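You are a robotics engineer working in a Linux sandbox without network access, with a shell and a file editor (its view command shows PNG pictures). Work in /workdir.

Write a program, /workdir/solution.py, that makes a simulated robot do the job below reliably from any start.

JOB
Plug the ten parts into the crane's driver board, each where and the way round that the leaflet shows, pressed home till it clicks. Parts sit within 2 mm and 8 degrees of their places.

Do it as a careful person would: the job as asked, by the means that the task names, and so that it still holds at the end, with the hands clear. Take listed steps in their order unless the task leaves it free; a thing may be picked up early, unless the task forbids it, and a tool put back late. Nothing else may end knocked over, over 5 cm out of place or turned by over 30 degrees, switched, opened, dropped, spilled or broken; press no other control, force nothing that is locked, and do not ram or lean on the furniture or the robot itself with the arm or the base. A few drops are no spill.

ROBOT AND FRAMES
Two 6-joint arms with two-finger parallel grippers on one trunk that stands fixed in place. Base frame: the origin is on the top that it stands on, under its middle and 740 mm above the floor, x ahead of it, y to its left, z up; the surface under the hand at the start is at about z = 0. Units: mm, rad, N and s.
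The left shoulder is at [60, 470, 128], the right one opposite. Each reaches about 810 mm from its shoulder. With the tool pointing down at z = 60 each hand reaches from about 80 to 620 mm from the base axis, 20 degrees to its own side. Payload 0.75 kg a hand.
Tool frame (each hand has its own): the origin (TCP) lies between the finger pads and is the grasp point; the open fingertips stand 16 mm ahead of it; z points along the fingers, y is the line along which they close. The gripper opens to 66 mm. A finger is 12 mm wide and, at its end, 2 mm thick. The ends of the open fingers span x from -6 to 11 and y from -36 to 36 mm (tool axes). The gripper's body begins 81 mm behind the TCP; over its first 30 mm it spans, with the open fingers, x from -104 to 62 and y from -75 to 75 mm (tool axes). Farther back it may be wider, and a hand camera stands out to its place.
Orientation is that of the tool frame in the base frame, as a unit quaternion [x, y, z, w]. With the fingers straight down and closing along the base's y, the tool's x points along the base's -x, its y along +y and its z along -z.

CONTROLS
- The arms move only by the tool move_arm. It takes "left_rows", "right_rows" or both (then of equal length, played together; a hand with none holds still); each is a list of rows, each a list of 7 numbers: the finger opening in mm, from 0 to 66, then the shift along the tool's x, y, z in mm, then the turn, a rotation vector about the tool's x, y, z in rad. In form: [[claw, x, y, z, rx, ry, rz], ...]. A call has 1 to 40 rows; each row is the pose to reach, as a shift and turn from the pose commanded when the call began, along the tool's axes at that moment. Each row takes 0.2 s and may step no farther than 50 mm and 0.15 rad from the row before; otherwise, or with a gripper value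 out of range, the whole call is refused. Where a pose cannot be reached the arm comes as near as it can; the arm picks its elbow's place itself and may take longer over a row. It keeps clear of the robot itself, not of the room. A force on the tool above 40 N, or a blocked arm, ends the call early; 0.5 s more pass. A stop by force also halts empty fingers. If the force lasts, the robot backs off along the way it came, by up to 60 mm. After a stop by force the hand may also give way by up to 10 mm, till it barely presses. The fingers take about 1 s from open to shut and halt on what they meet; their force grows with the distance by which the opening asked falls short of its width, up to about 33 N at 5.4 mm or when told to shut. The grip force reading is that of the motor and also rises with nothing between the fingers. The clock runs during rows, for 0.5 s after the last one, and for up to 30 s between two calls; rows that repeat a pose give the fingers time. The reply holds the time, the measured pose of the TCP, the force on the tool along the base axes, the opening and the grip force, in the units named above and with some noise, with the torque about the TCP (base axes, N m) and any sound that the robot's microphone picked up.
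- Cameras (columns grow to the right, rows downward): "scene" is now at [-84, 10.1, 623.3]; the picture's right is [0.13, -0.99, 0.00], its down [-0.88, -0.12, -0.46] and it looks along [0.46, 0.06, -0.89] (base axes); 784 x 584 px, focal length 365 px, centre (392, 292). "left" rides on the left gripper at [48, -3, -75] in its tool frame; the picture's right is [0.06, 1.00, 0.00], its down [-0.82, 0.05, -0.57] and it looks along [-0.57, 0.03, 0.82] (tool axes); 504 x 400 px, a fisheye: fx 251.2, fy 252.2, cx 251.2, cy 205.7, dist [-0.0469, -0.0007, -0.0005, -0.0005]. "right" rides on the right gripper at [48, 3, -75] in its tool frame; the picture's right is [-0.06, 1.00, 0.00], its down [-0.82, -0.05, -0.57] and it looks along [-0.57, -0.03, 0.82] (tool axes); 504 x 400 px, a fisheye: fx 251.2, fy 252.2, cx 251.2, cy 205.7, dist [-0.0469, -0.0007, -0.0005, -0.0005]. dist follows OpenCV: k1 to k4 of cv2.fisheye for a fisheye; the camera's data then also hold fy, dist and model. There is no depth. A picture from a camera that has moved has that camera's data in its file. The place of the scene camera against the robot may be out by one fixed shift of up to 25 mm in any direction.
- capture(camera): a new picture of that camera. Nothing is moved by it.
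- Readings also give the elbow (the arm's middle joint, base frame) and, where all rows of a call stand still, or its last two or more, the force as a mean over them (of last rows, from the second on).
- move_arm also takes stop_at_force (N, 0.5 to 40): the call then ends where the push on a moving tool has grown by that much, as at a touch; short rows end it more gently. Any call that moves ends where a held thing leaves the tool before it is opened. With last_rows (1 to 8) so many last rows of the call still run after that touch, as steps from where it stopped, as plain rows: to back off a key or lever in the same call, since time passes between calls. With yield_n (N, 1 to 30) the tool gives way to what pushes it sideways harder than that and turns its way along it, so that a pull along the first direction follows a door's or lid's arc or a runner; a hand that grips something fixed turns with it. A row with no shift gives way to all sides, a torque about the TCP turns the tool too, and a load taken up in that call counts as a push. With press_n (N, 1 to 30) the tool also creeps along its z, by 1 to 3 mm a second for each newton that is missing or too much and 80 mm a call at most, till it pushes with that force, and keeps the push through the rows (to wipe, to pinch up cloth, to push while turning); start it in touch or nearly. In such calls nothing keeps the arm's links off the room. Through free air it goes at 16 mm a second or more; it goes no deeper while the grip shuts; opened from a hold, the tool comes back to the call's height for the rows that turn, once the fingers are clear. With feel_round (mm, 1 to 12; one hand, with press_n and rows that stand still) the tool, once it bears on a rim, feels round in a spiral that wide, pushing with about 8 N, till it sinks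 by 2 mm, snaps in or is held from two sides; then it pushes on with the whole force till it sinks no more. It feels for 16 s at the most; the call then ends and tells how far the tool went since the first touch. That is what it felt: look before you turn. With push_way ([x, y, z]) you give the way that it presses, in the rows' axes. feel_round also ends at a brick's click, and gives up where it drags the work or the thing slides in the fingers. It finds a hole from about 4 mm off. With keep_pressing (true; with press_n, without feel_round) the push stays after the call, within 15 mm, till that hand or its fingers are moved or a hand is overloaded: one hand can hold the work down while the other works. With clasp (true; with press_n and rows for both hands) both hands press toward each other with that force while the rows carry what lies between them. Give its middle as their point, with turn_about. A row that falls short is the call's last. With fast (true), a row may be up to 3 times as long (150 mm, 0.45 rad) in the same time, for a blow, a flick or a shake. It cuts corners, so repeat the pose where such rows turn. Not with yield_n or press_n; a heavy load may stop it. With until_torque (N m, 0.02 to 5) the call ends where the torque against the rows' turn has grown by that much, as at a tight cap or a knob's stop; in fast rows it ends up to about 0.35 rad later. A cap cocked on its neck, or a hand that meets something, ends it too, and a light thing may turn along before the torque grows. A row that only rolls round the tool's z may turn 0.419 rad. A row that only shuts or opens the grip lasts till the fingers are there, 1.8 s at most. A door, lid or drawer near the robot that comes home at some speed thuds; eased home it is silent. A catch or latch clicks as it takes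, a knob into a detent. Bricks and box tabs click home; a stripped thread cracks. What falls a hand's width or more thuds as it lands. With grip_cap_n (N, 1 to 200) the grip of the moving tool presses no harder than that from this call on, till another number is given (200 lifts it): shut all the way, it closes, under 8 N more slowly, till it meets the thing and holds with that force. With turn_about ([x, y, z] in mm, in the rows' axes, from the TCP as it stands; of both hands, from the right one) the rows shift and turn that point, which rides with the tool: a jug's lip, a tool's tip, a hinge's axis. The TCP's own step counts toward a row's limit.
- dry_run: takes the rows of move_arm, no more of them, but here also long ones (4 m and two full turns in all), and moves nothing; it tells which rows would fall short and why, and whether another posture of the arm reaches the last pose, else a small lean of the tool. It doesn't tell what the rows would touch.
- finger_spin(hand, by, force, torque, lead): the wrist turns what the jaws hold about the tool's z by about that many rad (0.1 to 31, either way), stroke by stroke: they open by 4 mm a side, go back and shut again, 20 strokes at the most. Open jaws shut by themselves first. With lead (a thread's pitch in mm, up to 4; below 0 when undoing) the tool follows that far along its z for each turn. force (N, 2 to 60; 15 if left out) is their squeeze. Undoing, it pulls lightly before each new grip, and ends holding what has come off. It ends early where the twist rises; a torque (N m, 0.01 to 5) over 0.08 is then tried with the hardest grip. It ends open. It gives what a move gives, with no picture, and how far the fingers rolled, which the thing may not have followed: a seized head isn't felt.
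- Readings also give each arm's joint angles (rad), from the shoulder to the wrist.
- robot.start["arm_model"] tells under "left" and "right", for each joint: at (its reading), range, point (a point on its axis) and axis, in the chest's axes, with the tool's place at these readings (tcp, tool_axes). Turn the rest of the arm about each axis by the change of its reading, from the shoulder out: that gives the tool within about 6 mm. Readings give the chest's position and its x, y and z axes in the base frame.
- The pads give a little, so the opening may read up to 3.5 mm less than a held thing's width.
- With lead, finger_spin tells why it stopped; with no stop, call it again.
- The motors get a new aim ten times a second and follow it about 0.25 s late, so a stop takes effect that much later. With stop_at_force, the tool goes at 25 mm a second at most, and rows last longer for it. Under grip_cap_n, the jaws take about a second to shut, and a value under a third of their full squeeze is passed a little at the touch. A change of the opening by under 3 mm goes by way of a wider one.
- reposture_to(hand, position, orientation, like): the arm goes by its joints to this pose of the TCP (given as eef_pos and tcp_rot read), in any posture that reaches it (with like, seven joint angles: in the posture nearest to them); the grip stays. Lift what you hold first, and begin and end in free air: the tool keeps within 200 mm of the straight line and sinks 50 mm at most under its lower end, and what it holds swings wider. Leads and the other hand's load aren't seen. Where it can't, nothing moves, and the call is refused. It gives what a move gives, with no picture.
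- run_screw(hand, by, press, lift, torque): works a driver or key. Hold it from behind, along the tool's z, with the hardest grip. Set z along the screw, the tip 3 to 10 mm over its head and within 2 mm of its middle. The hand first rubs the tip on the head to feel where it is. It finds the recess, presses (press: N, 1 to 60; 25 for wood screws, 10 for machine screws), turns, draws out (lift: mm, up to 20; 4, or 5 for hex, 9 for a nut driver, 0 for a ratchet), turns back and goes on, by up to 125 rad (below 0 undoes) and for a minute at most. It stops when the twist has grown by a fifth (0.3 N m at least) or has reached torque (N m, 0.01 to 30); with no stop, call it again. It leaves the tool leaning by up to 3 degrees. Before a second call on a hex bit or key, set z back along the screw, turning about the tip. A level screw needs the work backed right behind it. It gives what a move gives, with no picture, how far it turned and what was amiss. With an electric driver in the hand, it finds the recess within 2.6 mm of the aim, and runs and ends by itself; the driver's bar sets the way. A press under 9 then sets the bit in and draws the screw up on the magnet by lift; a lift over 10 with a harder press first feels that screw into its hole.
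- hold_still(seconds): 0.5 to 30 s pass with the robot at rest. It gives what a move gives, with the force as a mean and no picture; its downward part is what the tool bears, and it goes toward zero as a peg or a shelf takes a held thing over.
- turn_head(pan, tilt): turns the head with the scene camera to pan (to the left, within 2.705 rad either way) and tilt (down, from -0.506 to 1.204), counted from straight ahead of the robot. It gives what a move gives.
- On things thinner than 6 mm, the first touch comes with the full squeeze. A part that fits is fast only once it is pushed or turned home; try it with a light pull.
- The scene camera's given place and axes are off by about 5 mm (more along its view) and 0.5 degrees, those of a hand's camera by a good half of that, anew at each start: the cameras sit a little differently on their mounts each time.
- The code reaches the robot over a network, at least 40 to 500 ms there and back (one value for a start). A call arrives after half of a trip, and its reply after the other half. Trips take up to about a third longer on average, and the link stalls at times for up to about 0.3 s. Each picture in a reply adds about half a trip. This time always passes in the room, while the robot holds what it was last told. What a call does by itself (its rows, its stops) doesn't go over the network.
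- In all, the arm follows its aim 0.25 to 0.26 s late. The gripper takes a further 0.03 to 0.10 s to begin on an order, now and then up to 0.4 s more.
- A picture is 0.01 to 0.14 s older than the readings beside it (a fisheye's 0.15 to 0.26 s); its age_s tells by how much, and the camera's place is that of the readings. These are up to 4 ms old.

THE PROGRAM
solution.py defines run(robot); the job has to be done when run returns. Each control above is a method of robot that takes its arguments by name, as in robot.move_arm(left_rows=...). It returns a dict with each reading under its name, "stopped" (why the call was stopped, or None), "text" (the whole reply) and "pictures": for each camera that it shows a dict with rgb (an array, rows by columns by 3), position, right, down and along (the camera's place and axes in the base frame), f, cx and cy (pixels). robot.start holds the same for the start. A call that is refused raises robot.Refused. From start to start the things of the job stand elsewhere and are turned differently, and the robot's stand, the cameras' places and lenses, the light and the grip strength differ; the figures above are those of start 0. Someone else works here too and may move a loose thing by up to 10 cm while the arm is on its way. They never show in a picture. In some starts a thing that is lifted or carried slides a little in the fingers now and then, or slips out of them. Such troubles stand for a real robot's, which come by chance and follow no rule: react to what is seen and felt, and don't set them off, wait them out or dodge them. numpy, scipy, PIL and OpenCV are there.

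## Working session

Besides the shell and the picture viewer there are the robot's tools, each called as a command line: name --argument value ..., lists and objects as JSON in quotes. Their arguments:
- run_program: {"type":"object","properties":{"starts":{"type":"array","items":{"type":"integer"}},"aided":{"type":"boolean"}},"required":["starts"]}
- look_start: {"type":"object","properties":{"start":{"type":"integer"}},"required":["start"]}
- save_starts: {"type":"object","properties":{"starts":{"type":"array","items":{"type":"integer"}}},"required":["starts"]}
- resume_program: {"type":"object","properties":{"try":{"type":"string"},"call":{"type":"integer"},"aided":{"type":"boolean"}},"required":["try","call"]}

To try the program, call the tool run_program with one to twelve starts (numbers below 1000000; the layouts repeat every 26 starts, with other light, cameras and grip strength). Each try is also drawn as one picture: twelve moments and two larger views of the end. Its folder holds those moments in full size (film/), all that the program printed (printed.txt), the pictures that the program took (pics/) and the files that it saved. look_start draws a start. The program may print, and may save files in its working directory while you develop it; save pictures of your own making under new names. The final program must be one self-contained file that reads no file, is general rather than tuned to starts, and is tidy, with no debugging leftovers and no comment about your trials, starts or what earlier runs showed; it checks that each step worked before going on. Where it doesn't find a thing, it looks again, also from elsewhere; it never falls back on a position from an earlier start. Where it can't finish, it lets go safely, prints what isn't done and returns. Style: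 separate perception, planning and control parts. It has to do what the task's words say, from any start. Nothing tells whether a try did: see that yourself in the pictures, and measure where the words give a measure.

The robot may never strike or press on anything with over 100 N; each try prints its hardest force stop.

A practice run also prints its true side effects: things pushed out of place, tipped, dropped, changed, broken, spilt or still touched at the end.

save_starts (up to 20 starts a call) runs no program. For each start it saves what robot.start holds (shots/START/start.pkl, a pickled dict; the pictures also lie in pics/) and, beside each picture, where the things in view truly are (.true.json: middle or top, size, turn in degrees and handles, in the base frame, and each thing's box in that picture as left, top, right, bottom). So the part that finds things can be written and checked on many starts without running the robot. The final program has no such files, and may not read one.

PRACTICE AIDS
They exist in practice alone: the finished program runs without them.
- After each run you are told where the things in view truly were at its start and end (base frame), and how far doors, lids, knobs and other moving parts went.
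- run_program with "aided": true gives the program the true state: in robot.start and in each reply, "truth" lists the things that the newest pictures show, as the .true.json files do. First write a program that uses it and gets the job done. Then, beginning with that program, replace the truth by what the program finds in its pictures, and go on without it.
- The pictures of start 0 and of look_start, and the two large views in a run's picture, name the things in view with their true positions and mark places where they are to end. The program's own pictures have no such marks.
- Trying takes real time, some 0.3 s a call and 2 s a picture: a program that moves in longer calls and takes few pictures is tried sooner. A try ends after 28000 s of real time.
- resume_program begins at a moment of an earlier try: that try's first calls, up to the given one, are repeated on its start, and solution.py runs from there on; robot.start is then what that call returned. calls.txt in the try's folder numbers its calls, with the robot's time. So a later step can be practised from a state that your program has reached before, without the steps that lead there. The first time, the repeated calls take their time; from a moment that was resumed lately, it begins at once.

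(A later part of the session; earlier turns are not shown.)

```bash
cd /workdir && cat src/25_bench.py src/30_room.py src/31_route.py
```

```text
# ---- What is known of the bench --------------------------------------------------------

class Bench:
    """The places of the board and of everything round it, kept up to date from pictures."""

    def __init__(self):
        self.board, self.mat, self.seated = None, None, []
        self.leaflet, self.heap, self.loose = [], [], []
        self.view, self.odd, self.open = None, None, None
        self.bare = None  # a picture with nothing loose on the board
        self.landmarks = []

    def add_landmark(self, seen, true):
        """Notes where a point of the last survey truly lies, to correct the scene camera."""
        picture = self.view.picture
        ray = unit(seen - picture.pose[:3, 3])
        across = EYE - np.outer(ray, ray)
        self.landmarks.append((across, across @ (true - picture.read_pose[:3, 3])))

    def _camera_shift(self):
        rows, values = zip((0.2 * EYE, 0 * Z), *self.landmarks)
        return np.linalg.lstsq(np.concatenate(rows), np.concatenate(values), rcond=None)[0]

    def survey(self, picture):
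        """Takes in a picture from the scene camera, with both arms at rest."""
        picture.pose = shifted(picture.read_pose, self._camera_shift())
        self.view = view = TableView(picture)
        if self.board is None:
            return
        mat = view.mat()
        self.mat = self.mat if mat is None else mat
        behind, leaflet = view.leaflet(view.pink if self.mat is None else view.covered_by(self.mat_block(), 4))
        cloth, self.heap = view.heap()
        self.leaflet = leaflet or self.leaflet
        self.open = self.within_reach(view) & ~behind & ~grown(cloth, 5)
        self.bare = self.bare or picture
        on_board = view.behind([(self.board, *PLATE)], 10) & ~view.behind(self.in_base(self.seated_blocks()), 5)
        self.odd = np.maximum(view.odd * self.open, view.changed_since(self.bare) * on_board)
        self.loose = view.small_things(view.odd * self.open)

    def sightings(self, kind):
        """Where the last survey suggests such a part, the likeliest place first."""
        eye, places = self.view.picture.pose[:3, 3], []
        for place, _ in self.view.sightings(kind, self.odd):
            higher = place + (eye - place) * BOARD_TOP / (eye - place)[2]
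            places.append(higher if self.is_on_board(higher) else place)
        return places

    def within_reach(self, view):
        """The cells of a view, off the board, where a loose part may be sought."""
        x, y, _ = np.moveaxis(view.places, 2, 0)
        off_robot = (np.hypot(x, y) > 62) & (np.hypot(x - 60, np.abs(y) - 470) > 150)
        return ((x > 20) & (x < 690) & (np.abs(y) < 450) & off_robot
                & ~view.covered_by((self.board, *PLATE), 4) & ~view.behind(self.leaflet, 2))

    def is_on_board(self, place, half=PLATE[1][:2]):
        return np.all(np.abs(apply(invert(self.board), place)[:2]) < half)

    def mat_block(self):
        return self.mat, np.r_[-MAT_HALF, -MAT_TOP], np.r_[MAT_HALF, 0]

    def off_mat(self, places):
        """How far places are outside the mat."""
        if self.mat is None:
            return np.zeros(np.shape(places)[:-1])
        return box_distance(apply(invert(self.mat), places)[..., :2], -MAT_HALF, MAT_HALF)

    def floors(self, place):
        """The poses that the floor may have under a part: level, or sloping where it bridges the mat's edge."""
        def floor(height, slope=EYE):
            return pose(slope, (*place[:2], height))

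        if self.is_on_board(place):
            return [floor(BOARD_TOP), floor(BOARD_TOP + (7 if self.is_on_board(place, BOARD_HALF) else PLATE[1][2]))]
        if self.mat is None:
            return [floor(0), floor(MAT_TOP)]
        off = self.off_mat(place)
        if abs(off) > 18:
            return [floor(MAT_TOP * (off < 0))]
        outward = unit(self.off_mat(place + EYE) - off)
        return [floor(0), floor(MAT_TOP), floor(MAT_TOP / 2, rot(np.cross(Z, outward) * 22 * DEG))]

    def in_base(self, blocks_on_board):
        return [(self.board @ frame, low, high) for frame, low, high in blocks_on_board]

    def seated_blocks(self):
        return [socket.kind.block(socket.seat()) for socket in self.seated]

    def board_blocks(self):
        """What stands on the board, in the board's frame."""
        return [socket.block() for socket in SOCKETS] + self.seated_blocks()

    def fixed_blocks(self):
        slabs = [(np.eye(4), *PLATE), (np.eye(4), np.r_[-BOARD_HALF, PLATE[1][2]], np.r_[BOARD_HALF, 0])]
        return self.in_base(slabs + self.board_blocks()) + self.leaflet + ROBOT_BLOCKS

    def loose_blocks(self):
        return self.loose + self.heap + ([] if self.mat is None else [self.mat_block()])

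    def revise(self, place, neighbours):
        """Replaces the small things round a place by those seen from close by."""
        self.loose = [block for block in self.loose if norm((block[0][:3, 3] - place)[:2]) > 60] + neighbours

    def free_spots(self, count=14):
        """Level, plain and roomy points of the floor between the arms, each with its room."""
        view = self.view
        plain = cv2.medianBlur(((view.wood | view.pink | view.pale) & self.open).astype(np.uint8), 5) > 0
        plain |= np.abs(self.off_mat(view.places)) < 8
        plain &= self.open & ~opened(self.odd > 0.6, 3)
        room = cv2.distanceTransform(plain.astype(np.uint8), cv2.DIST_L2, 3) * view.CELL
        off = self.off_mat(view.places)
        if self.mat is not None:
            room = np.minimum(room, np.abs(off) + 12)
        x, y, _ = np.moveaxis(view.places, 2, 0)
        merit = np.where(room > 32, np.minimum(room, 60) - np.hypot(x - 270, 1.5 * (y - 20)) / 10, -np.inf)
        merit -= np.maximum(190 - np.hypot(x, y), 0) / 3
        spots = []
        while len(spots) < count and merit.max() > -np.inf:
            at = np.unravel_index(merit.argmax(), merit.shape)
            on_mat = off[at] < 0 if self.mat is not None else not view.wood[at]
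            spots.append((np.array([x[at], y[at], MAT_TOP * on_mat]), room[at]))
            merit[np.hypot(x - x[at], y - y[at]) < 55] = -np.inf
        return spots


# ======================================================================================
# Planning
# ======================================================================================

class Room:
    """The table and the boxes (pose, low corner, high corner) that a hand has to keep off."""

    def __init__(self, blocks):
        frames, lows, highs = map(np.array, zip(*blocks))
        self.axes, self.halves = frames[:, :3, :3], (highs - lows) / 2
        self.middles = frames[:, :3, 3] + np.einsum("nij,nj->ni", self.axes, (lows + highs) / 2)

    def _distances(self, points, which):
        local = (points[None] - self.middles[which, None]) @ self.axes[which]
        return box_distance(local, -self.halves[which, None], self.halves[which, None])

    def gaps(self, points, horizon=45.0):
        """How far each point is from anything, up to the horizon."""
        middle = points.mean(0)
        near = self._distances(middle[None], np.s_[:])[:, 0] < norm(points - middle).max() + horizon
        near &= self.middles[:, 2] + np.sum(np.abs(self.axes[:, 2]) * self.halves, 1) > points[:, 2].min() - horizon
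        return np.minimum(self._distances(points, near).min(0, initial=horizon), points[:, 2])

    def clearance(self, tool, hand):
        """By how much the hand has more room than it needs. `hand` comes from hand_points()."""
        points, needs = apply(tool, hand[0]), hand[1]
        return min(np.min(self.gaps(points[some]) - needs[some]) for some in (needs < 3, needs >= 3))

    def arm_clearance(self, model, q, hand):
        """The same for hand and forearm in a posture. `model` is the arm's calibration."""
        elbow, wrist, _ = model.kinematics.links(q)
        return min(self.clearance(model.tool(q), hand), self.gaps(np.linspace(elbow, wrist, 7), 70).min() - 45)


def facing(yaw, pitch=0.0, roll=0.0):
    """The hand's orientation: down, leant forward by pitch and sideways by roll, turned by yaw."""
    return rot(Z * yaw) @ rot(-Y * pitch) @ rot(X * roll) @ TOOL_DOWN


# ---- Paths -----------------------------------------------------------------------------

def raised(model, q, hand, height):
    """The posture with the shoulder drawn back till all of the hand is that high."""
    for _ in range(3):
        rise = height - apply(model.tool(q), hand[0])[:, 2].min()
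        q = q - np.eye(6)[1] * max(rise, 0) / model.lever(q)
    return q


def plan_path(room, model, hand, start, goal, hub):
    """The postures that lead to the goal: straight if that is clear, else over the top or by the hub."""
    def shortfall(path):
        postures = np.concatenate([np.linspace(a, b, 2 + int(np.max(np.abs(b - a) * (16, 16, 14, 6, 6, 4))))
                                   for a, b in zip([start] + path, path)])
        places = np.array([model.tool(q)[:3, 3] for q in postures])
        room_left = np.array([room.arm_clearance(model, q, hand) for q in postures])
        wanted = np.minimum(*(room_left[end] - 2 + 0.25 * norm((places - places[end])[:, :2]) for end in (0, -1)))
        return np.max(np.minimum(wanted, 16) - room_left)

    low, high = ([raised(model, q, hand, height) for q in (start, goal)] for height in (75, 125))
    tried = []
    for between in ([], low, high, [low[0], hub, low[1]],
                    [high[0], np.r_[hub[:3], start[3:]], hub, np.r_[hub[:3], goal[3:]], high[1]]):
        tried.append((shortfall(between + [goal]), between + [goal]))
        if tried[-1][0] <= 0:
            break
    return min(tried, key=lambda option: option[0])[1]


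# ---- Places to look from ---------------------------------------------------------------

def viewing(turn, mount, target, distance, ahead=-0.1):
    """The tool's pose from which its camera sees the target, well clear of the fingers."""
    return pose(turn, target - turn @ (mount[:3, 3] + distance * unit(np.array([ahead, 0, 1]))))


def plan_calibration(room, model, start, count):
    """Postures to see the board from, varied enough to tell the arm's errors apart."""
    random, postures, board = np.random.default_rng(0), [], model.board[:3, 3]
    for _ in range(6000):
        yaw, pitch, roll, distance, ahead = random.uniform((-np.pi, -0.6, -0.7, 170, -0.45), (np.pi, 1, 0.7, 310, -0.15))
        tool = viewing(facing(yaw, pitch, roll), model.mount, board, distance, ahead)
        q = model.joints(tool)
        if (model.kinematics.leeway(q) > 0 and 0.6 < unit((tool @ model.mount)[:3, 3] - board)[2] < 0.95
                and apply(tool, OPEN_HAND[0])[:, 2].min() > 75 and room.arm_clearance(model, q, OPEN_HAND) > 22):
            postures.append(q)
        if len(postures) == 100:
            break
    left, tour = [postures[index] for index in model.most_telling(postures, count)], [start]
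    while left:
        tour.append(left.pop(np.argmin([np.abs(q - tour[-1]).max() for q in left])))
    return tour[1:]


def plan_view(room, model, target, distance, eyes=()):
    """A posture to see the target from at a slant, well apart from earlier eyes; or None."""
    outward, options = heading(target - model.kinematics.shoulder), []
    for aside, pitch, farther in itertools.product(np.arange(-3, 3.1, 0.3), (25, 12, 38, 50, -15), (1, 1.3)):
        tool = viewing(facing(outward + aside, pitch * DEG), model.mount, target, distance * farther)
        ray = unit((tool @ model.mount)[:3, 3] - target)
        apart = min([np.arccos(min(ray @ unit(eye - target), 1)) for eye in eyes], default=1)
        cost = 0.4 * abs(abs(aside) - 0.6) + abs(pitch - 25) / 40 + 2 * farther + 6 * max(0.55 - apart, 0)
        options.append((cost, tool))
    for _, tool in sorted(options, key=lambda option: option[0]):
        q = model.joints(tool)
        if model.kinematics.leeway(q) > 0.02 and room.arm_clearance(model, q, OPEN_HAND) > 12:
            return q
    return None


# ---- Grasps, and the way of a part to its socket ---------------------------------------

@dataclass
class Grasp:
    tool: np.ndarray  # in the part's frame
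    width: float
    cost: float

    @property
    def opening(self):
        return self.width + 14


def grasps_of(kind):
    """Grips across either level axis of the part, from all round that axis."""
    grasps = []
    for across, sign, pitch in itertools.product((0, 1), (1, -1), np.arange(-165, 181, 15) * DEG):
        closing, side = sign * EYE[across], EYE[1 - across]
        along = -Z * np.cos(pitch) + side * np.sin(pitch)
        beyond = 3 * abs(np.sin(pitch)) + FINGER_HALF * abs(np.cos(pitch)) - kind.girth[1 - across] / 2
        back = max(beyond + (0.4 if kind is FUSE else 2), 0) * np.sign(np.sin(pitch).round(6))
        tip = Z * kind.waist + 3 * along - back * side
        tool = pose(np.c_[np.cross(closing, along), closing, along], tip) @ pose(shift=-FINGER_TIP)
        grasps.append(Grasp(tool, kind.girth[across], 0.15 * (kind.girth[across] > 1.5 * kind.girth[1 - across])))
    return grasps


def lean_cost(tools):
    """What speaks against gripping or letting go with the hand leant like this."""
    lean, roll = np.arccos(np.clip(-tools[..., 2, 2], -1, 1)), np.abs(tools[..., 2, 1])
    return np.where((lean < 52 * DEG) & (roll < 0.6), 0.5 * (lean / (45 * DEG)) ** 2 + 3 * roll ** 2, np.inf)


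@dataclass
class Move:
    """One carry: by which arm, how gripped, and to where."""
    side: str
    grasp: Grasp
    goal: np.ndarray
    final: bool


class RoutePlanner:
    """Finds the cheapest chain of carries from where a part lies to its socket.

    Between two carries the part rests on a free spot, where the other arm may take it over or
    it is gripped anew from another side. Clearances are checked only along promising chains.
    """

    LONGEST = 4

    def __init__(self, socket, board, models, fixed, loose, spots):
        self.kind, self.models, self.fixed, self.loose = socket.kind, models, fixed, loose
        self.holds = [(side, grasp) for side in models for grasp in grasps_of(self.kind)]
        self.seats = self.kind.alike(board @ socket.seat())
        ups = (Y, -Y) if self.kind is FUSE else (Z, X, -X, Y, -Y)
        self.rests = [(self.kind.lying(up, yaw, place), max(60 - room, 0) / 60 + 0.01 * rank + self._tippiness(up))
                      for rank, (place, room) in enumerate(spots) for up in ups for yaw in np.arange(0, 360, 30) * DEG]

    def _tippiness(self, up):
        if up[2] or self.kind is FUSE:
            return 0
        return 0.3 * (np.abs(up[:2]) @ self.kind.girth) / min(self.kind.girth)

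    def _reach_costs(self, places):
        tools = places[:, None] @ np.array([grasp.tool for _, grasp in self.holds])
        costs = lean_cost(tools)
        costs[-len(self.seats):] *= 1 if self.kind is FUSE else 7
        for side, model in self.models.items():
            some = np.isfinite(costs) & np.array([side == other for other, _ in self.holds])
            q = model.joints(tools[some])
            leeway = model.kinematics.leeway(q)
            costs[some] += np.where(leeway > 0.04, np.maximum(0.25 - leeway, 0) + 0.03 * np.abs(q[:, 5]), np.inf)
        costs[-len(self.seats):, [side != "left" for side, _ in self.holds]] = np.inf
        return costs

    def _clearance_cost(self, part, hold, seated):
        side, grasp = self.holds[hold]
        tool, hand = part @ grasp.tool, hand_points(grasp.width + RELEASE if seated else grasp.opening)
        room_left = self.fixed[side].arm_clearance(self.models[side], self.models[side].joints(tool), hand)
        if room_left < -4:
            return np.inf
        return max(2 - room_left, 0) ** 2 / 20 + min(max(3 - self.loose.clearance(tool, hand), 0) / 8, 1.5)

    def _cheapest(self, costs):
        """The cheapest chain, as pairs of place and hold for each grip and each release."""
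        carrying = np.array([1 + grasp.cost for _, grasp in self.holds])
        staying_there = np.r_[np.inf, [cost for _, cost in self.rests], np.zeros(len(self.seats))]
        totals, steps, best = np.r_[0, np.full(len(costs) - 1, np.inf)], [], (np.inf, 0, 0)
        for count in range(1, self.LONGEST + 1):
            gripped = totals[:, None] + costs
            released = gripped.min(0) + carrying + costs
            steps.append((gripped.argmin(0), released.argmin(1)))
            totals = released.min(1) + staying_there
            seat = len(costs) - len(self.seats) + totals[-len(self.seats):].argmin()
            best = min(best, (totals[seat], count, seat))
            totals[-len(self.seats):] = np.inf
        _, count, place = best
        chain = []
        for source, hold in reversed(steps[:count]):
            chain = [(source[hold[place]], hold[place]), (place, hold[place])] + chain
            place = chain[0][0]
        return chain

    def first_move(self, part, sides, failed):
        """The best chain's first carry, by an arm of those sides, or None. `failed` lists tool poses to shun."""
        places = np.array([part] + [rest for rest, _ in self.rests] + self.seats)
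        costs, checked = self._reach_costs(places), set()
        costs[0, [side not in sides for side, _ in self.holds]] = np.inf
        for (index, (_, grasp)), tool in itertools.product(enumerate(self.holds), failed):
            miss = difference(tool, part @ grasp.tool)
            costs[0, index] += 0.8 * (norm(miss[:3]) < 20 and norm(miss[3:]) < 25 * DEG)
        pending = {(0, hold) for hold in np.flatnonzero(np.isfinite(costs[0]))}
        for _ in range(150):
            for place, hold in pending:
                costs[place, hold] += self._clearance_cost(places[place], hold, place > len(self.rests))
            checked |= pending
            chain = self._cheapest(costs)
            pending = set(chain) - checked
            if not pending:
                break
        if not chain:
            return None
        place, hold = chain[1]
        return Move(*self.holds[hold], places[place], place > len(self.rests))


# ---- Feeling for a socket --------------------------------------------------------------

class MouthSearch:
    """Where the part has to come down to enter its socket, given where it did not."""

    STEP, PLAY = 0.15, 0.6

    def __init__(self, unsure):
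        """`unsure` is the level direction in which the part's place in the hand is least known."""
        line = np.arange(-30, 31) * self.STEP
        self.offsets = np.stack(np.meshgrid(line, line), -1)
        along, across = self.offsets @ unsure, self.offsets @ (unsure[::-1] * [1, -1])
        self.belief = sum(share * np.exp(-0.5 * ((along / 1.4) ** 2 + across ** 2) / spread ** 2) / spread ** 2
                          for share, spread in ((0.8, 0.5), (0.2, 1.2)))

    def missed(self, offset):
        self.belief *= 1 - 0.85 * np.exp(-(norm(self.offsets - offset) / self.PLAY) ** 3)

    def best(self):
        chance = cv2.GaussianBlur(self.belief, (0, 0), 0.4 / self.STEP)
        return self.offsets[np.unravel_index(chance.argmax(), chance.shape)]
```

```bash
cd /workdir && cat src/40_arm.py src/41_handling.py src/42_seek.py
```

```text
# ======================================================================================
# Control
# ======================================================================================

class Setback(Exception):
    """A step did not work."""


@dataclass
class Load:
    """A part in a hand."""
    kind: Kind
    width: float
    pose: np.ndarray  # in the tool's frame
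    source: np.ndarray  # where it lay


class Arm:
    """One arm with its gripper and camera. Poses are true ones, by way of the calibration.

    Each joint sags under its aim and sticks until the aim is off by more than its friction. The
    aims allow for both, and for a bias that is learnt from where each move ends.
    """

    FRICTION = np.array([2, 16, 6.5, 1.5, 3, 1.5]) * 1e-3  # rad
    STIFFNESS = np.array([100, 265, 227, 15, 40, 10]) * 1e3  # N mm per rad
    WEIGHTS = np.array([11, 6])  # N, as if at the elbow and at the wrist
    SHOULDER = np.eye(6)[1]
    FINE = np.array([False, True, False, True, True, True])  # the joints that do fine work
    ROW_SHIFT, ROW_TURN, ROWS = 46.0, 0.145, 40

    def __init__(self, robot, side, rest):
        self.robot, self.side = robot, side
        self.kinematics = Kinematics(robot.start, side)
        self.bias, self.load = np.zeros(6), None
        self.clicks = 0  # parts heard to snap in, less those heard to pop out
        self._read(robot.start)
        self.aim, self.opening = self._aim_for(self.q, 0), WIDE_OPEN
        self.gains = white_balance(robot.start["pictures"][side])
        camera = Picture(robot.start["pictures"][side]).read_pose
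        self.model = Calibration(self.kinematics, invert(self.kinematics.forward(self.q)) @ camera)
        self.rest = self.kinematics.inverse(rest)

    def _read(self, reply):
        turn = Rotation.from_quat(reply[f"{self.side}_tcp_rot"]).as_matrix()
        self.q = self.kinematics.inverse(pose(turn, reply[f"{self.side}_eef_pos"]))
        self.width = reply[f"{self.side}_grip_width"]
        for heard in re.findall(r"heard:(.*)", reply["text"]):
            self.clicks += heard.count("snap") - heard.count("pop")

    @property
    def tool(self):
        return self.model.tool(self.q)

    def look(self):
        picture = Picture(self.robot.capture(camera=self.side)["pictures"][self.side], self.gains)
        picture.pose = self.model.tool(self.model.joints_of(picture)) @ self.model.mount
        picture.hidden = finger_mask(picture, self.model.mount, self.width)
        return picture

    def _steps(self, aims, pace):
        """The aims with as many between them as keeps each row within its limits."""
        steps = [self.aim]
        for goal in aims:
            count, longest = 1, np.inf
            while longest > 1:
                between = np.linspace(steps[-1], goal, count + 1)
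                tools = [self.kinematics.forward(q) for q in between]
                longest = max(max(norm((a - b)[:3, 3]) / self.ROW_SHIFT, turn_angle(a, b) / self.ROW_TURN)
                              for a, b in zip(tools, tools[1:])) / pace
                count = int(np.ceil(count * longest))
            steps += list(between[1:])
        return steps[1:]

    def play(self, aims, pace=1.0, rest=0):
        """Sends the joints' aims along a path, and holds the last for so many rows."""
        steps = self._steps([*aims, *[aims[-1]] * rest], pace)
        for first in range(0, len(steps), self.ROWS):
            some, origin = steps[first:first + self.ROWS], self.kinematics.forward(self.aim)
            rows = [[float(self.opening), *difference(origin, self.kinematics.forward(q)).tolist()] for q in some]
            try:
                reply = self.robot.move_arm(**{f"{self.side}_rows": rows})
            except self.robot.Refused as refusal:
                raise Setback(refusal) from None
            self._read(reply)
            if reply["stopped"]:
                self.aim = self.q
                raise Setback(reply["stopped"])
            self.aim = some[-1]

    def _aim_for(self, q, way):
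        """The aims that bring joints to q as they move that way, or that let them rest there."""
        elbow, wrist = (self.kinematics.links(q)[:2] - self.kinematics.shoulder) @ rot(Z * q[0])[:, 0]
        sag = np.r_[0, self.WEIGHTS @ (elbow, wrist), self.WEIGHTS[1] * (wrist - elbow), 0, 0, 0] / self.STIFFNESS
        return q - sag + self.bias + np.clip(way / 0.002, -1, 1) * self.FRICTION

    def _learn(self, shortfall):
        self.bias = np.clip(self.bias + 0.65 * np.clip(shortfall, -0.015, 0.015), -0.025, 0.025)

    def follow(self, path, pace=1.0, rest=0):
        """Goes through postures, having first taken up the joints' slack."""
        moves = [(q, way) for q, way in zip(path, np.diff([self.q, *path], axis=0)) if np.any(way)]
        if moves:
            self.play([self._aim_for(*move) for move in [(self.q, moves[0][1])] + moves], pace, rest)
        if np.abs(path[-1] - self.q).max() > 0.07:
            self.aim = self._aim_for(self.q, 0)
            raise Setback(f"the {self.side} arm did not get where it was sent")
        if rest or pace < 0.5:
            self._learn(path[-1] - self.q)

    def glide(self, tool, pace=0.4, rest=0):
        """Goes to a pose nearby in a straight line."""
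        start, way = self.tool, difference(self.tool, tool)
        shares = np.linspace(0, 1, 2 + int(norm(way[:3]) / (self.ROW_SHIFT * pace)))[1:]
        self.follow([self.model.joints(start @ nudge(share * way)) for share in shares], pace, rest)

    def _rates(self, q, point):
        """How a point of the tool moves, and the tool turns about the vertical, with each joint."""
        tool = self.model.tool(q)
        return np.array([np.r_[apply(moved - tool, point), rotvec(moved @ invert(tool))[2]]
                         for moved in map(self.model.tool, q + 1e-4 * np.eye(6))]).T * 1e4

    def _fine_posture(self, tool, point, height, start=None):
        """The posture, reached by the fine joints, with the tool's point so high over its place."""
        q = np.array(self.q if start is None else start)
        for _ in range(2):
            now = self.model.tool(q)
            way = np.r_[apply(tool - now, point) + Z * height, rotvec(tool @ invert(now))[2]] * (1, 1, 1, 100)
            rates = self._rates(q, point)[:, self.FINE] * np.c_[[1, 1, 1, 100]]
            q[self.FINE] += np.linalg.solve(rates.T @ rates + 15 ** 2 * np.eye(4), rates.T @ way)
        return q

    def lower(self, tool, point, height, hop=None):
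        """Sinks till the tool's point is so high over its place in that pose, and gives its offset.

        Below that place it may come to bear on something. With `hop` it first rises that high.
        """
        def aim(level, way):
            return np.where(self.FINE, self._aim_for(self._fine_posture(tool, point, level), way), self.aim)

        down = self._fine_posture(tool, point, -2) - self._fine_posture(tool, point, 0)
        start, aims = apply(self.tool - tool, point)[2], []
        if hop is not None:
            start = hop - 1
            lifted = aim(hop, -down) - 0.004 * self.SHOULDER
            aims = [np.where(self.SHOULDER, lifted, self.aim), lifted, lifted, aim(start, down)]
        levels = np.linspace(start, height, 2 + int(abs(start - height) / 3))[1:]
        self.play(aims + [aim(level, down) for level in levels])
        offset = apply(self.tool - tool, point)
        self._learn(self._fine_posture(tool, point, height if height > 0 else offset[2]) - self.q)
        trace("    lower", height, offset, rotvec(self.tool @ invert(tool)) / DEG, (self.bias * 1e3).round(), ((self.aim - self._aim_for(self.q, 0)) * 1e3).round())  # dev
        return offset

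    def approach(self, tool, point, heights):
        """Comes down over a pose: first with all joints, then in fine steps through those heights."""
        for above in (6, 4, 2):
            over = self.model.tool(self._fine_posture(tool, point, heights[0] + above, self.model.joints(tool)))
            self.glide(over, 0.3)
            trace("    glide", apply(self.tool - over, point), rotvec(self.tool @ invert(tool)) / DEG, (self.bias * 1e3).round())  # dev
            if norm(apply(self.tool - over, point)[:2]) < 2 and turn_angle(self.tool, over) < 0.8 * DEG:
                break
        for height in heights:
            self.lower(tool, point, height)

    def press(self, point, force):
        """Pushes a point of the tool straight down with about that force."""
        self.play([self._aim_for(self.q, self.SHOULDER) - self._rates(self.q, point)[2] * force / self.STIFFNESS], 0.15)

    def grip(self, opening):
        self.opening = min(opening, WIDE_OPEN)
        self.play([self.aim], rest=1)


# ---- Moving about and looking ----------------------------------------------------------

class Station:
    """The robot at its bench: both arms, what is known round them, and safe travel."""

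    def __init__(self, robot):
        self.robot, self.bench, self.finder = robot, Bench(), BoardFinder()
        self.gains = white_balance(robot.start["pictures"]["scene"])
        self.arms = {"left": Arm(robot, "left", pose(facing(-0.4), (290, 380, 150))),
                     "right": Arm(robot, "right", pose(facing(0.6), (280, -350, 200)))}

    def fixed_blocks(self, arm):
        """What the arm must never touch, the other hand at its rest included."""
        others = [(other.model.tool(other.rest), np.array([-105, -78, -240]), np.array([65, 78, 20]))
                  for other in self.arms.values() if other is not arm]
        return self.bench.fixed_blocks() + others

    def room(self, arm):
        return Room(self.fixed_blocks(arm) + self.bench.loose_blocks())

    @property
    def clicks(self):
        return sum(arm.clicks for arm in self.arms.values())

    def arm_for(self, place):
        """The arm to look at a place with: the one on the board's side, if it reaches."""
        left, right = self.arms.values()
        reach = [norm((place - arm.kinematics.shoulder)[:2]) for arm in (left, right)]
        return left if reach[0] < max(575, reach[1]) else right

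    def travel(self, arm, goal, rest=2):
        """Takes an arm to a posture, with the other one out of the way."""
        if goal is not arm.rest:
            self.park(*(other for other in self.arms.values() if other is not arm))
        hand = hand_points(max(arm.width, arm.opening), arm.load and apply(arm.load.pose, arm.load.kind.shape.corners))
        arm.follow(plan_path(self.room(arm), arm.model, hand, arm.q, goal, arm.rest), 1.0, rest)

    def park(self, *arms):
        for arm in arms:
            if np.abs(arm.q - arm.rest).max() > 0.1:
                self.travel(arm, arm.rest, rest=0)

    def survey(self):
        """Looks over the table with the scene camera. Gives the board's rough pose, or None."""
        self.park(*self.arms.values())
        self.bench.survey(Picture(self.robot.capture(camera="scene")["pictures"]["scene"], self.gains))
        return rough_board(self.bench.view.picture)

    def catch_up(self):
        """Surveys the table, and measures the board anew if it has been moved."""
        seen, bench = self.survey(), self.bench
        if seen is not None and norm((seen - bench.board)[:2, 3]) > 20:
            picture = self.look_at(self.arms["left"], seen[:3, 3], 220)
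            found = picture and self._read_board(picture, [seen, seen @ HALF_TURN])[0]
            if found and norm((picture.pose @ found[0] - bench.board)[:3, 3]) > 5:
                bench.board, bench.bare = picture.pose @ found[0], None
            self.survey()

    def _read_board(self, picture, guesses):
        """The board's measurement (or None) in a picture from a hand, and the guess that it bears out."""
        (rough, _), guess = max(((self.finder.search(picture, invert(picture.pose) @ guess), guess)
                                 for guess in guesses), key=lambda option: option[0][1])
        found = self.finder.measure(picture, rough)
        return found if found and len(found[1]) > 8 else None, guess

    def look_at(self, arm, target, distance, earlier=()):
        """A picture of the target from another side than the earlier ones, or None."""
        goal = plan_view(self.room(arm), arm.model, target, distance, [picture.pose[:3, 3] for picture in earlier])
        if goal is None:
            return None
        arm.opening = WIDE_OPEN
        self.travel(arm, goal)
        return arm.look()

    def get_ready(self):
        """Clears the view, finds the board and calibrates both arms on it."""
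        for arm in self.arms.values():
            arm.follow([arm.rest])
        bench = self.bench
        for pan, tilt in ((0.4, 1.0), (-0.2, 1.0), (0.1, 0.85), (0.1, 1.1)):
            bench.board = seen = self.survey()
            if seen is not None:
                break
            self.robot.turn_head(pan=pan, tilt=tilt)
        else:
            raise Setback("the driver board is not in sight")
        bench.survey(bench.view.picture)
        self._calibrate(self.arms["left"], False)
        bench.board = self.arms["left"].model.board
        bench.add_landmark(seen[:3, 3], bench.board[:3, 3])
        bench.survey(bench.view.picture)
        self._calibrate(self.arms["right"], True)

    def _calibrate(self, arm, board_is_known):
        model = arm.model
        model.reset(self.bench.board, board_is_known)
        for count in (8, 14):
            for q in plan_calibration(self.room(arm), model, arm.q, count):
                self.travel(arm, q)
                picture = arm.look()
                ways_round = [model.board] + [model.board @ HALF_TURN] * (not board_is_known and not model.views)
                found, board = self._read_board(picture, ways_round)
                if found:
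                    if not model.views:
                        model.reset(board, board_is_known)
                    misfit = model.add_view(picture, *found[1:])
                    trace("cal", arm.side, len(found[1]), misfit)  # dev
            if len(model.views) >= 5:
                return
        raise Setback(f"the {arm.side} camera cannot read the board")


# ---- Finding a part --------------------------------------------------------------------

@dataclass
class Find:
    """A loose part as one arm has seen it."""
    kind: Kind
    arm: Arm
    pose: np.ndarray

    @property
    def middle(self):
        return self.kind.middle(self.pose)


class Seeker:
    """Finds loose parts: roughly with the scene camera, then exactly with a hand's camera."""

    CLOSE, FAR, CERTAIN = 140, 280, 0.3

    def __init__(self, station):
        self.station, self.bench = station, station.bench

    def find(self, kind):
        """A loose part of that kind, or None."""
        self.station.catch_up()
        for place in self.bench.sightings(kind)[:4]:
            found = self.examine(kind, place)
            if found:
                if norm(found.middle - place) < 35:
                    self.bench.add_landmark(place, found.middle)
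                return found
        return self._sweep(kind)

    def _sweep(self, kind):
        """Seeks a part all over the table with the hands' cameras."""
        tried = []
        for target in np.array([(x, y, 0.0) for y in (40, 210, 380, -130, -300) for x in (150, 320, 490)]):
            picture = self.station.look_at(self.station.arm_for(target), target, self.FAR)
            if picture is not None:
                view, odd = self._flattened(picture, target, 150)
                for place, _ in view.sightings(kind, odd, 0.3)[:2]:
                    if all(norm(place - other) > 20 for other in tried):
                        tried.append(place)
                        found = self.examine(kind, place)
                        if found:
                            return found
        return None

    def _flattened(self, picture, place, half):
        view = TableView(picture, place[:2] - half, place[:2] + half - 1e-3, max(place[2], 8))
        return view, view.odd * self.bench.within_reach(view)

    def examine(self, kind, place, doubt=45, arm=None):
        """Looks closely for a part within so many mm of the place. Gives a Find or None."""
        arm = arm or self.station.arm_for(place)
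        pictures = [self.station.look_at(arm, place, self.CLOSE)]
        if pictures[0] is None:
            return None
        view, odd = self._flattened(pictures[0], place, 90)
        sightings = [(likeness * np.exp(-0.5 * (norm(at - place) / doubt) ** 2), at)
                     for at, likeness in view.sightings(kind, odd, 0.1) if norm(at - place) < 1.3 * doubt]
        place = max(sightings, key=lambda sighting: sighting[0], default=(0, place))[1]
        for _ in range(3):
            picture = self.station.look_at(arm, place, self.CLOSE, pictures)
            pictures = [picture] * (picture is not None) + pictures
            part, views, lead = identify_part(pictures, kind, place, self.bench.floors(place))
            sure = certainty(views, part)
            trace("examine", kind.name, arm.side, place, kind.middle(part), part[2, :3], sure, lead, views=views, part=part)  # dev
            if sure < 0.6 * self.CERTAIN or lead < -0.1:
                return None
            place = kind.middle(part)
            if picture is None or (sure > self.CERTAIN and lead > 0.06):
                break
        if sure < self.CERTAIN or lead < 0:
            return None
        self.bench.revise(place, neighbours_of(views, part))
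        return Find(kind, arm, part)
```

```bash
cd /workdir && cat src/43_pick.py src/44_plug.py src/45_job.py; cat dev/harness.py dev/ev.py tr
```

```text
# ---- Picking up and putting down -------------------------------------------------------

class Carrier:
    """Grips parts and sets them down."""

    HOVER = 30.0

    def __init__(self, station):
        self.station = station

    def pick(self, found, grasp):
        """Grips and lifts a part, and measures how it sits in the hand."""
        arm, kind = found.arm, found.kind
        arm.opening = WIDE_OPEN
        self.station.travel(arm, arm.model.joints(shifted(found.pose @ grasp.tool, Z * self.HOVER)))
        part, sure = relocate_part(arm.look(), kind, found.pose)
        trace("hover", kind.middle(part) - found.middle, turn_angle(part, found.pose) / DEG, sure, part=part, kind=kind)  # dev
        if sure < 0.15:
            raise Setback(f"the {kind.name} is no longer where it was seen")
        tool = part @ grasp.tool
        arm.grip(grasp.opening)
        arm.approach(tool, FINGER_TIP, (5, 2.5))
        offset = arm.lower(tool, FINGER_TIP, -3 if kind is FUSE else 0)
        trace("at grasp", difference(tool, arm.tool)[:3], offset[2])  # dev
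        if offset[2] > 4:
            raise Setback(f"the fingers met something beside the {kind.name}")
        arm.grip(0)
        self._check_width(arm, kind, grasp.width)
        arm.load = Load(kind, grasp.width, invert(arm.tool) @ part, part)
        arm.glide(shifted(arm.tool, Z * 45), rest=2)
        self.inspect(arm)

    @staticmethod
    def _check_width(arm, kind, width):
        if not -3.2 < arm.width - width < 1.2:
            raise Setback(f"the {kind.name} is not square in the fingers, which are {arm.width:.0f} mm apart")

    def inspect(self, arm):
        """Measures anew how the load sits in the hand, and gives the picture."""
        load, picture = arm.load, arm.look()
        self._check_width(arm, load.kind, load.width)
        firm, sure = locate_held(picture, arm.model.mount, load.kind, load.pose, True)
        slid, sure_if_slid = locate_held(picture, arm.model.mount, load.kind, load.pose, False)
        trace("held", arm.width, load.kind.middle(firm) - load.kind.middle(load.pose), sure, load.kind.middle(slid) - load.kind.middle(load.pose), turn_angle(slid, load.pose) / DEG, sure_if_slid, part=firm, slid=slid, expected=load.pose, kind=load.kind, mount=arm.model.mount)  # dev
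        load.pose = slid if sure_if_slid > sure + 0.11 else firm
        if max(sure, sure_if_slid) < 0.1:
            raise Setback(f"the {load.kind.name} does not sit in the fingers as it should")
        return picture

    def put_down(self, arm, goal):
        """Sets the load down till it bears on the floor, lets go and rises."""
        tool = goal @ invert(arm.load.pose)
        self.station.travel(arm, arm.model.joints(shifted(tool, Z * self.HOVER)), rest=0)
        arm.approach(tool, FINGER_TIP, (3,))
        for height in (-2.5, -5.5, -8.5):
            if arm.lower(tool, FINGER_TIP, height)[2] > height + 1.3:
                break
        trace("put", (arm.tool - tool)[:3, 3])  # dev
        self.let_go(arm, 12)

    @staticmethod
    def let_go(arm, wider):
        arm.grip(max(arm.width + 1 + wider, arm.opening))
        arm.load = None
        arm.glide(shifted(arm.tool, Z * 40))

    def unload(self, arm):
        """Empties the hand after a setback: a part that is still held goes back onto the table."""
        load, bench = arm.load, self.station.bench
        if load:
            arm.grip(0)
        if not load or arm.width < 3:
            return self.let_go(arm, RELEASE if arm.opening == 0 else 0)
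        foot = np.r_[load.kind.middle(load.source)[:2], load.kind.bottom(load.source)]
        goals = [load.source] * (not bench.is_on_board(foot))
        goals += [shifted(load.source, spot - foot) for spot, _ in bench.free_spots()]
        reached = [goal for goal in goals if arm.kinematics.leeway(arm.model.joints(goal @ invert(load.pose))) > -0.05]
        arm.glide(shifted(arm.tool, Z * 15))
        return self.put_down(arm, next(iter(reached), load.source))


# ---- Plugging in -----------------------------------------------------------------------

class Plugger:
    """Brings a held part into its socket and presses it till it clicks."""

    HOVER, PECKS = 24.0, 8
    HAND_FORCES, TIP_FORCES = (7, 12), (10, 15, 20, 25)

    def __init__(self, station, carrier):
        self.station, self.bench, self.carrier = station, station.bench, carrier

    def plug(self, arm, socket, goal):
        """Plugs the arm's load in. `goal` tells which of its equal ways round is meant."""
        load, seat, clicks, search = arm.load, invert(self.bench.board) @ goal, arm.clicks, None
        for _ in range(3):
            before = load.pose
            self._sight(arm, shifted(seat, Z * (socket.depth + self.HOVER)))
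            if search is None or norm((load.pose - before)[:3, 3]) > 0.8:
                search = MouthSearch(unit(np.cross(arm.tool[:3, 1], Z)[:2]))
            tips, on_rim = load.pose[:3, 3], shifted(self.bench.board @ seat, Z * socket.depth) @ invert(load.pose)
            if self._enter(arm, on_rim, tips, search):
                break
        else:
            raise Setback(f"the {load.kind.name} does not go in")
        self._press(arm, shifted(on_rim, -Z * socket.depth), tips, self.HAND_FORCES, clicks)
        self.carrier.let_go(arm, RELEASE)
        trace("released", arm.clicks - clicks)  # dev
        if arm.clicks <= clicks:
            self.press_home(arm, socket)
        if not self.is_home(arm, socket, arm.clicks > clicks):
            raise Setback(f"the {load.kind.name} is not home")

    def _sight(self, arm, hover):
        """Holds the load at that pose over the board, and measures both in one picture."""
        load, board = arm.load, self.bench.board
        tool = board @ hover @ invert(load.pose)
        if norm((tool - arm.tool)[:2, 3]) < 10:
            arm.glide(shifted(arm.tool, Z * (tool - arm.tool)[2, 3]), rest=2)
        else:
            self.station.travel(arm, arm.model.joints(tool))
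        picture = self.carrier.inspect(arm)
        blocks = self.bench.board_blocks() + [load.kind.block(invert(board) @ arm.tool @ load.pose)]
        found = self.station.finder.measure(picture, invert(picture.pose) @ board, (1, 0.3 * DEG), blocks, 3)
        trace("board", found and len(found[1]), found and (picture.pose @ found[0] @ hover - board @ hover)[:3, 3])  # dev
        if found:
            self.bench.board = picture.pose @ found[0]

    def _enter(self, arm, on_rim, tips, search):
        """Sets the part down lightly here and there till it sinks in. Tells if it did."""
        clicks = arm.clicks
        arm.approach(shifted(on_rim, np.r_[search.best(), 0]), tips, (6, 4, 2))
        for peck in range(self.PECKS):
            aside = np.r_[search.best(), 0]
            offset = aside + arm.lower(shifted(on_rim, aside), tips, -3.5, 4 if peck else None)
            if -2.5 < offset[2] < -0.9:
                offset = aside + arm.lower(shifted(on_rim, aside), tips, -6)
            trace("peck", aside[:2], offset, arm.clicks - clicks, tool=arm.tool)  # dev
            if arm.clicks > clicks or (offset[2] < -2.5 and norm(offset[:2]) < 2.6):
                return True
            search.missed(offset[:2])
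        return False

    @staticmethod
    def _press(arm, home, point, forces, clicks):
        """Presses ever harder toward that pose till there is one more click; then eases off."""
        for force in forces:
            offset = apply(arm.tool - home, point)
            if arm.clicks > clicks or offset[2] < -4 or norm(offset[:2]) > 4:
                break
            arm.press(point, force)
            trace("  press", force, apply(arm.tool - home, point), rotvec(arm.tool @ invert(home)) / DEG, arm.clicks - clicks)  # dev
        arm.press(point, 1)

    def press_home(self, arm, socket):
        """Presses on the top of a part that stands in its socket, with the tips of the shut fingers."""
        top = max(piece.high[2] for piece in socket.kind.shape.solids if np.all(piece.low[:2] * piece.high[:2] < 0))
        place, clicks = apply(self.bench.board @ socket.seat(), Z * top), arm.clicks
        yaw = heading(place - arm.kinematics.shoulder) - np.clip(arm.q[5], -2.5, 2.5)
        tool = pose(facing(yaw), place) @ pose(shift=-FINGER_TIP)
        self.station.travel(arm, arm.model.joints(shifted(tool, Z * 35)))
        arm.grip(0)
        arm.approach(tool, FINGER_TIP, (socket.depth + 1,))
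        arm.lower(tool, FINGER_TIP, -1)
        self._press(arm, tool, FINGER_TIP, self.TIP_FORCES, clicks)
        arm.glide(shifted(arm.tool, Z * 35))
        trace("pressed on top", arm.clicks - clicks)  # dev

    def is_home(self, arm, socket, clicked):
        """Looks at the socket under the hand. A click counts for more than a doubtful picture."""
        arm.grip(WIDE_OPEN)
        looks_home, turned_about = judge_seat(arm.look(), socket.kind, self.bench.board @ socket.seat())
        return (clicked or looks_home) and not turned_about


# ---- The job ---------------------------------------------------------------------------

class Job:
    """Fills the sockets in the leaflet's order, checking each step and trying again where one fails."""

    ROUNDS, SETBACKS, CARRIES = 3, 6, 7

    def __init__(self, robot):
        self.station = Station(robot)
        self.bench, self.arms = self.station.bench, self.station.arms
        self.seeker, self.carrier = Seeker(self.station), Carrier(self.station)
        self.plugger = Plugger(self.station, self.carrier)

    def run(self):
        if any(self._attempt("Getting ready", self.station.get_ready) for _ in range(self.ROUNDS)):
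            for _ in range(self.ROUNDS):
                for socket in SOCKETS:
                    if skip(socket): continue  # dev
                    if socket not in self.bench.seated:
                        checkpoint(self, socket)  # dev
                        self._fill(socket)
                self._attempt("Last check", self._review)
        any(self._attempt("Standing clear", self.station.park, *self.arms.values()) for _ in range(self.ROUNDS))
        for socket in SOCKETS:
            if skip(socket): continue  # dev
            if socket not in self.bench.seated:
                print(f"Not done: no {socket.kind.name} is plugged into {socket.label}.")

    def _attempt(self, label, step, *arguments):
        """Takes a step and tells if it went through. After a setback the hands are emptied safely."""
        try:
            step(*arguments)
            return True
        except Setback as setback:
            print(f"{label}: {setback}")
        for arm in self.arms.values():
            for _ in range(3 if np.abs(arm.q - arm.rest).max() > 0.1 else 0):
                with contextlib.suppress(Setback):
                    self.carrier.unload(arm)
                    break
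        return False

    def _fill(self, socket):
        shunned = []
        any(self._attempt(socket.label, self._fetch, socket, shunned) for _ in range(self.SETBACKS))

    def _fetch(self, socket, shunned):
        """Finds a part and carries it, by stages if need be, into the socket.

        `shunned` gathers the tool poses of the grips that came to nothing.
        """
        found = self.seeker.find(socket.kind)
        if found is None:
            print(f"{socket.label}: no loose {socket.kind.name} is in sight")
            return
        for _ in range(self.CARRIES):
            found, move = self._plan(socket, found, shunned)
            shunned.append(found.pose @ move.grasp.tool)
            self.carrier.pick(found, move.grasp)
            if move.final:
                self.plugger.plug(found.arm, socket, move.goal)
                self.bench.seated.append(socket)
                return
            self.carrier.put_down(found.arm, move.goal)
            shunned.pop()
            found = self._see_again(socket.kind, socket.kind.middle(move.goal))
        raise Setback(f"the {socket.kind.name} cannot be brought the right way round")

    def _see_again(self, kind, place, arm=None):
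        found = self.seeker.examine(kind, place, 20, arm)
        if found is None:
            raise Setback(f"the {kind.name} is not where it was")
        return found

    def _plan(self, socket, found, shunned):
        """The next carry, and the part as seen by the arm that is to make it."""
        fixed = {side: Room(self.station.fixed_blocks(arm)) for side, arm in self.arms.items()}
        models = {side: arm.model for side, arm in self.arms.items()}
        for sides in (list(self.arms), None):
            loose = Room(self.bench.loose_blocks() + ROBOT_BLOCKS)
            planner = RoutePlanner(socket, self.bench.board, models, fixed, loose, self.bench.free_spots())
            move = planner.first_move(found.pose, sides or [found.arm.side], shunned)
            if move is None:
                raise Setback(f"no hand can get at the {socket.kind.name}")
            trace("plan", move.side, "final" if move.final else found.kind.middle(move.goal), move.goal[2, :3], "w", move.grasp.width, "along", move.grasp.tool[:3, 2], (found.pose @ move.grasp.tool)[:3, 2])  # dev
            if move.side == found.arm.side:
                break
            found = self._see_again(socket.kind, found.middle, self.arms[move.side])
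        return found, move

    def _review(self):
        """If a click is missing, presses the parts again and strikes off those that are not home."""
        arm, seated = self.arms["left"], self.bench.seated
        for socket in seated[::-1]:
            if self.station.clicks < len(seated):
                clicks = arm.clicks
                self.plugger.press_home(arm, socket)
                if not self.plugger.is_home(arm, socket, arm.clicks > clicks):
                    seated.remove(socket)


def run(robot):
    Job(robot).run()
"""dev wrapper: logging, trace.txt, checkpoints and resume"""
import sys; sys.path.insert(0,'/workdir/dev')
import base,pickle,os,time,glob,copy,traceback,numpy as np,sol
def fmt(x):
    if isinstance(x,np.ndarray): return '['+' '.join(fmt(float(v)) for v in x.ravel())+']'
    if isinstance(x,(float,np.floating)): return ('%.2f' if abs(x)<3 else '%.1f' if abs(x)<50 else '%.0f')%x
    return str(x)
class Limit(BaseException): pass
def run(robot,only=None,resume=None,hook=None,limit=700,setup=None):
    robot=base.Log(robot); out=open('trace.txt','w'); ev=open('events.pkl','wb'); state=None; job=None; last={}
    if resume:
        S=[(pickle.load(open(f,'rb')),f) for f in glob.glob(f'/workdir/runs/{resume}*/state_*.pkl')]
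        state,f=min(S,key=lambda s:abs(s[0]['t']-robot.start['time_s'])+np.abs(np.subtract(s[0]['pos'],robot.start['left_eef_pos'])).sum())
        robot.n=state['n']+1; robot.start=pickle.load(open(os.path.dirname(f)+'/start.pkl','rb')); print('resumed',f,file=out)
    pickle.dump(robot.start,open('start.pkl','wb'))
    put=robot._put; n0=robot.n
    def _put(n,k,r):
        for p in r.get('pictures',{}).values(): p['n']=robot.n
        if 'left_eef_pos' in r: last.update(r)
        if r.get('truth') and r.get('pictures'): last['tr']=r['truth']
        if n=='move_arm':
            x=' '.join(l for l in r['text'].split('\n') if not l.startswith(('left_','right_','left joints','right joints','time','chest','head','stops so far','heard: snap','heard: pop')))
            if x.strip(): print('   !!',robot.n,x,file=out)
        put(n,k,r)
        if robot.n>n0+limit: raise Limit
    robot._put=_put
    init=sol.Picture.__init__
    def pinit(s,d,gains=1.0): init(s,d,gains); s.n=d.get('n')
    sol.Picture.__init__=pinit
    look=sol.Arm.look
    def plook(a):
        p=look(a); pickle.dump(dict(tag='look',n=p.n,side=a.side,pose=p.pose,mount=a.model.mount,w=a.width,gains=a.gains),ev); last['look']=p.n; return p
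    sol.Arm.look=plook
    def trace(tag,*a,**k):
        print(robot.n-1,'%.0fs'%last.get('time_s',0),tag,*map(fmt,a),file=out,flush=True)
        if 'views' in k: k['kind']=k['views'][0].kind; k['views']=[v.picture.n for v in k['views']]
        if 'kind' in k: k['kind']=k['kind'].name
        pickle.dump(dict(tag=tag,n=robot.n-1,a=a,look=last.get('look'),**k),ev); ev.flush()
    def checkpoint(job,socket):
        b=job.bench; arms={}
        for s,a in job.arms.items():
            m=copy.copy(a.model); m.views=[]; arms[s]=dict(aim=a.aim,bias=a.bias,clicks=a.clicks,q=a.q,opening=a.opening,width=a.width,model=m)
        pickle.dump(dict(n=robot.n-1,t=last.get('time_s',0),pos=last.get('left_eef_pos',[0,0,0]),arms=arms,bench={k:v for k,v in vars(b).items() if k not in('view','odd','open','seated')},seated=[s.label for s in b.seated]),open(f'state_{robot.n-1}.pkl','wb'))
        trace('=====',socket.label,'cpu',round(time.process_time()))
    def pr(*a): print(*a); trace('PRINT',*a)
    sol.print=pr
    sol.trace,sol.checkpoint,sol.skip=trace,checkpoint,lambda s:only is not None and s.label not in only
    if setup: exec(setup,vars(sol))
    job=sol.Job(robot)
    if state:
        for s,a in job.arms.items(): vars(a).update(state['arms'][s])
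        vars(job.bench).update(state['bench']); job.bench.seated=[s for s in sol.SOCKETS if s.label in state['seated']]; job.station.get_ready=lambda:None
    try: hook(job) if hook else job.run()
    except Limit: print('call limit')
    except Exception: t=traceback.format_exc(); print(t[-700:]); print(t,file=out)
    trace('end','cpu',round(time.process_time())); print('seated',len(job.bench.seated),'cpu',round(time.process_time()))
from exp import *
from viz import *
import glob,functools
@functools.lru_cache(3)
def rawpics(run):
    out={};f=open(f'/workdir/runs/{run}/log.pkl','rb')
    while True:
        try: e=pickle.load(f)
        except Exception: return out
        if e['call']=='capture': out[e['n']]=(list(e['reply']['pictures'].values())[0],e['reply'].get('truth'))
@functools.lru_cache(40)
def events(run):
    out=[];f=open(f'/workdir/runs/{run}/events.pkl','rb')
    while True:
        try: out.append(pickle.load(f))
        except Exception: return out
def pic(run,n):
    d=dict(rawpics(run)[n][0]); d['rgb']=cv2.imdecode(d['rgb'],1); E=[e for e in events(run) if e['tag']=='look' and e['n']==n]
    if not E: return Picture(d,white_balance(d))
    e=E[0]; p=Picture(d,e['gains']); p.pose=e['pose']; p.hidden=finger_mask(p,e['mount'],e['w']); p.n=n; p.mount=e['mount']; p.w=e['w']; p.truth=rawpics(run)[n][1]; return p
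def show(run,e,size=230,dots=True):
    k=KN[e['kind']]; out=[]
    for n in e.get('views',[e['look']])[:2]:
        p=pic(run,n); v=PartView(p,e.get('mount',p.pose),k,k.middle(e['part']),8); out.append(overlay(v,e['part'] if dots else None,size,f"{run[-3:]} {n} {e['tag']}"))
    return out
if __name__=='__main__':
    ims=[]
    for arg in sys.argv[1:]:
        run,ns=arg.split(':'); 
        for r in ns.split(','):
            a,b=(r.split('-')*2)[:2]
            for e in events(run):
                if 'part' in e and int(a)<=e['n']<=int(b): ims+=show(run,e)
    mont(ims[:36],6,'/tmp/a.png')
#!/bin/bash
# ./tr run from to [all]
awk -v a=$2 -v b=$3 '{n=($1=="!!")?$2:$1} n+0>=a && n+0<=b' /workdir/runs/$1/trace.txt | if [ -z "$4" ]; then grep -vE "lower|glide| board | press |released"; else cat; fi | cut -c1-${W:-140}
```

```bash
cd /workdir && grep -E "=====|PRINT|!!" runs/014_start3/trace.txt | cut -c1-150; ./tr 014_start3 480 545
```

```text
36 72s ===== CPU cpu 6
68 117s ===== SLEW cpu 8
121 191s ===== HOIST cpu 11
194 299s ===== display cpu 16
252 384s ===== FUSE cpu 20
342 555s ===== 5 V cpu 29
418 669s ===== SERVOS cpu 35
488 772s ===== K1 cpu 39
538 845s PRINT K1: the plug-in relay is not home
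609 952s ===== K2 cpu 48
480 762s peck [-0.30 -0.15] [-0.79 0.93 -0.12] 0
481 764s peck [-0.30 -0.15] [-0.81 0.51 0.11] 0
482 766s peck [-0.30 -0.30] [-1.05 0.85 -3.2] 0
488 772s seat [0.01 -0.09 1.14] 1.51 1.04 1.04
488 772s ===== K1 cpu 39
494 782s examine plug-in relay right [400 -4.0 8.0] [393 -6.3 13.1] [-0.00 -0.00 1.00] 0.74 0.01
496 788s examine plug-in relay right [393 -6.3 13.1] [393 -2.78 14.3] [0.00 0.00 1.00] 0.71 0.11
496 788s plan left final [0.00 -0.00 1.00] w 14 along [0.00 0.00 -1.00] [0.00 0.00 -1.00]
501 799s examine plug-in relay left [395 -8.8 14.3] [395 -3.4 11.8] [0.00 0.00 1.00] 0.90 0.22
501 799s plan left final [0.00 -0.00 1.00] w 14 along [0.00 0.00 -1.00] [0.00 0.00 -1.00]
503 804s hover [-0.76 -1.74 -0.01] 0.80 0.70
508 810s at grasp [-0.71 0.47 -0.13] 0.12
511 813s held 12.9 [0.99 -0.08 0.13] 0.55 [0.04 -0.02 0.25] 8.9 0.62
513 817s held 12.9 [-0.21 0.07 -0.03] 0.35 [-0.68 0.03 -0.33] 7.2 0.39
521 825s peck [0.00 0.00] [-0.75 0.26 -2.48] 0
523 828s peck [0.15 0.00] [1.36 -0.94 -2.51] 0
536 843s pressed on top 0
538 845s seat [0.03 0.01 0.35] 0.05 -1.09 -1.09
538 845s PRINT K1: the plug-in relay is not home
```

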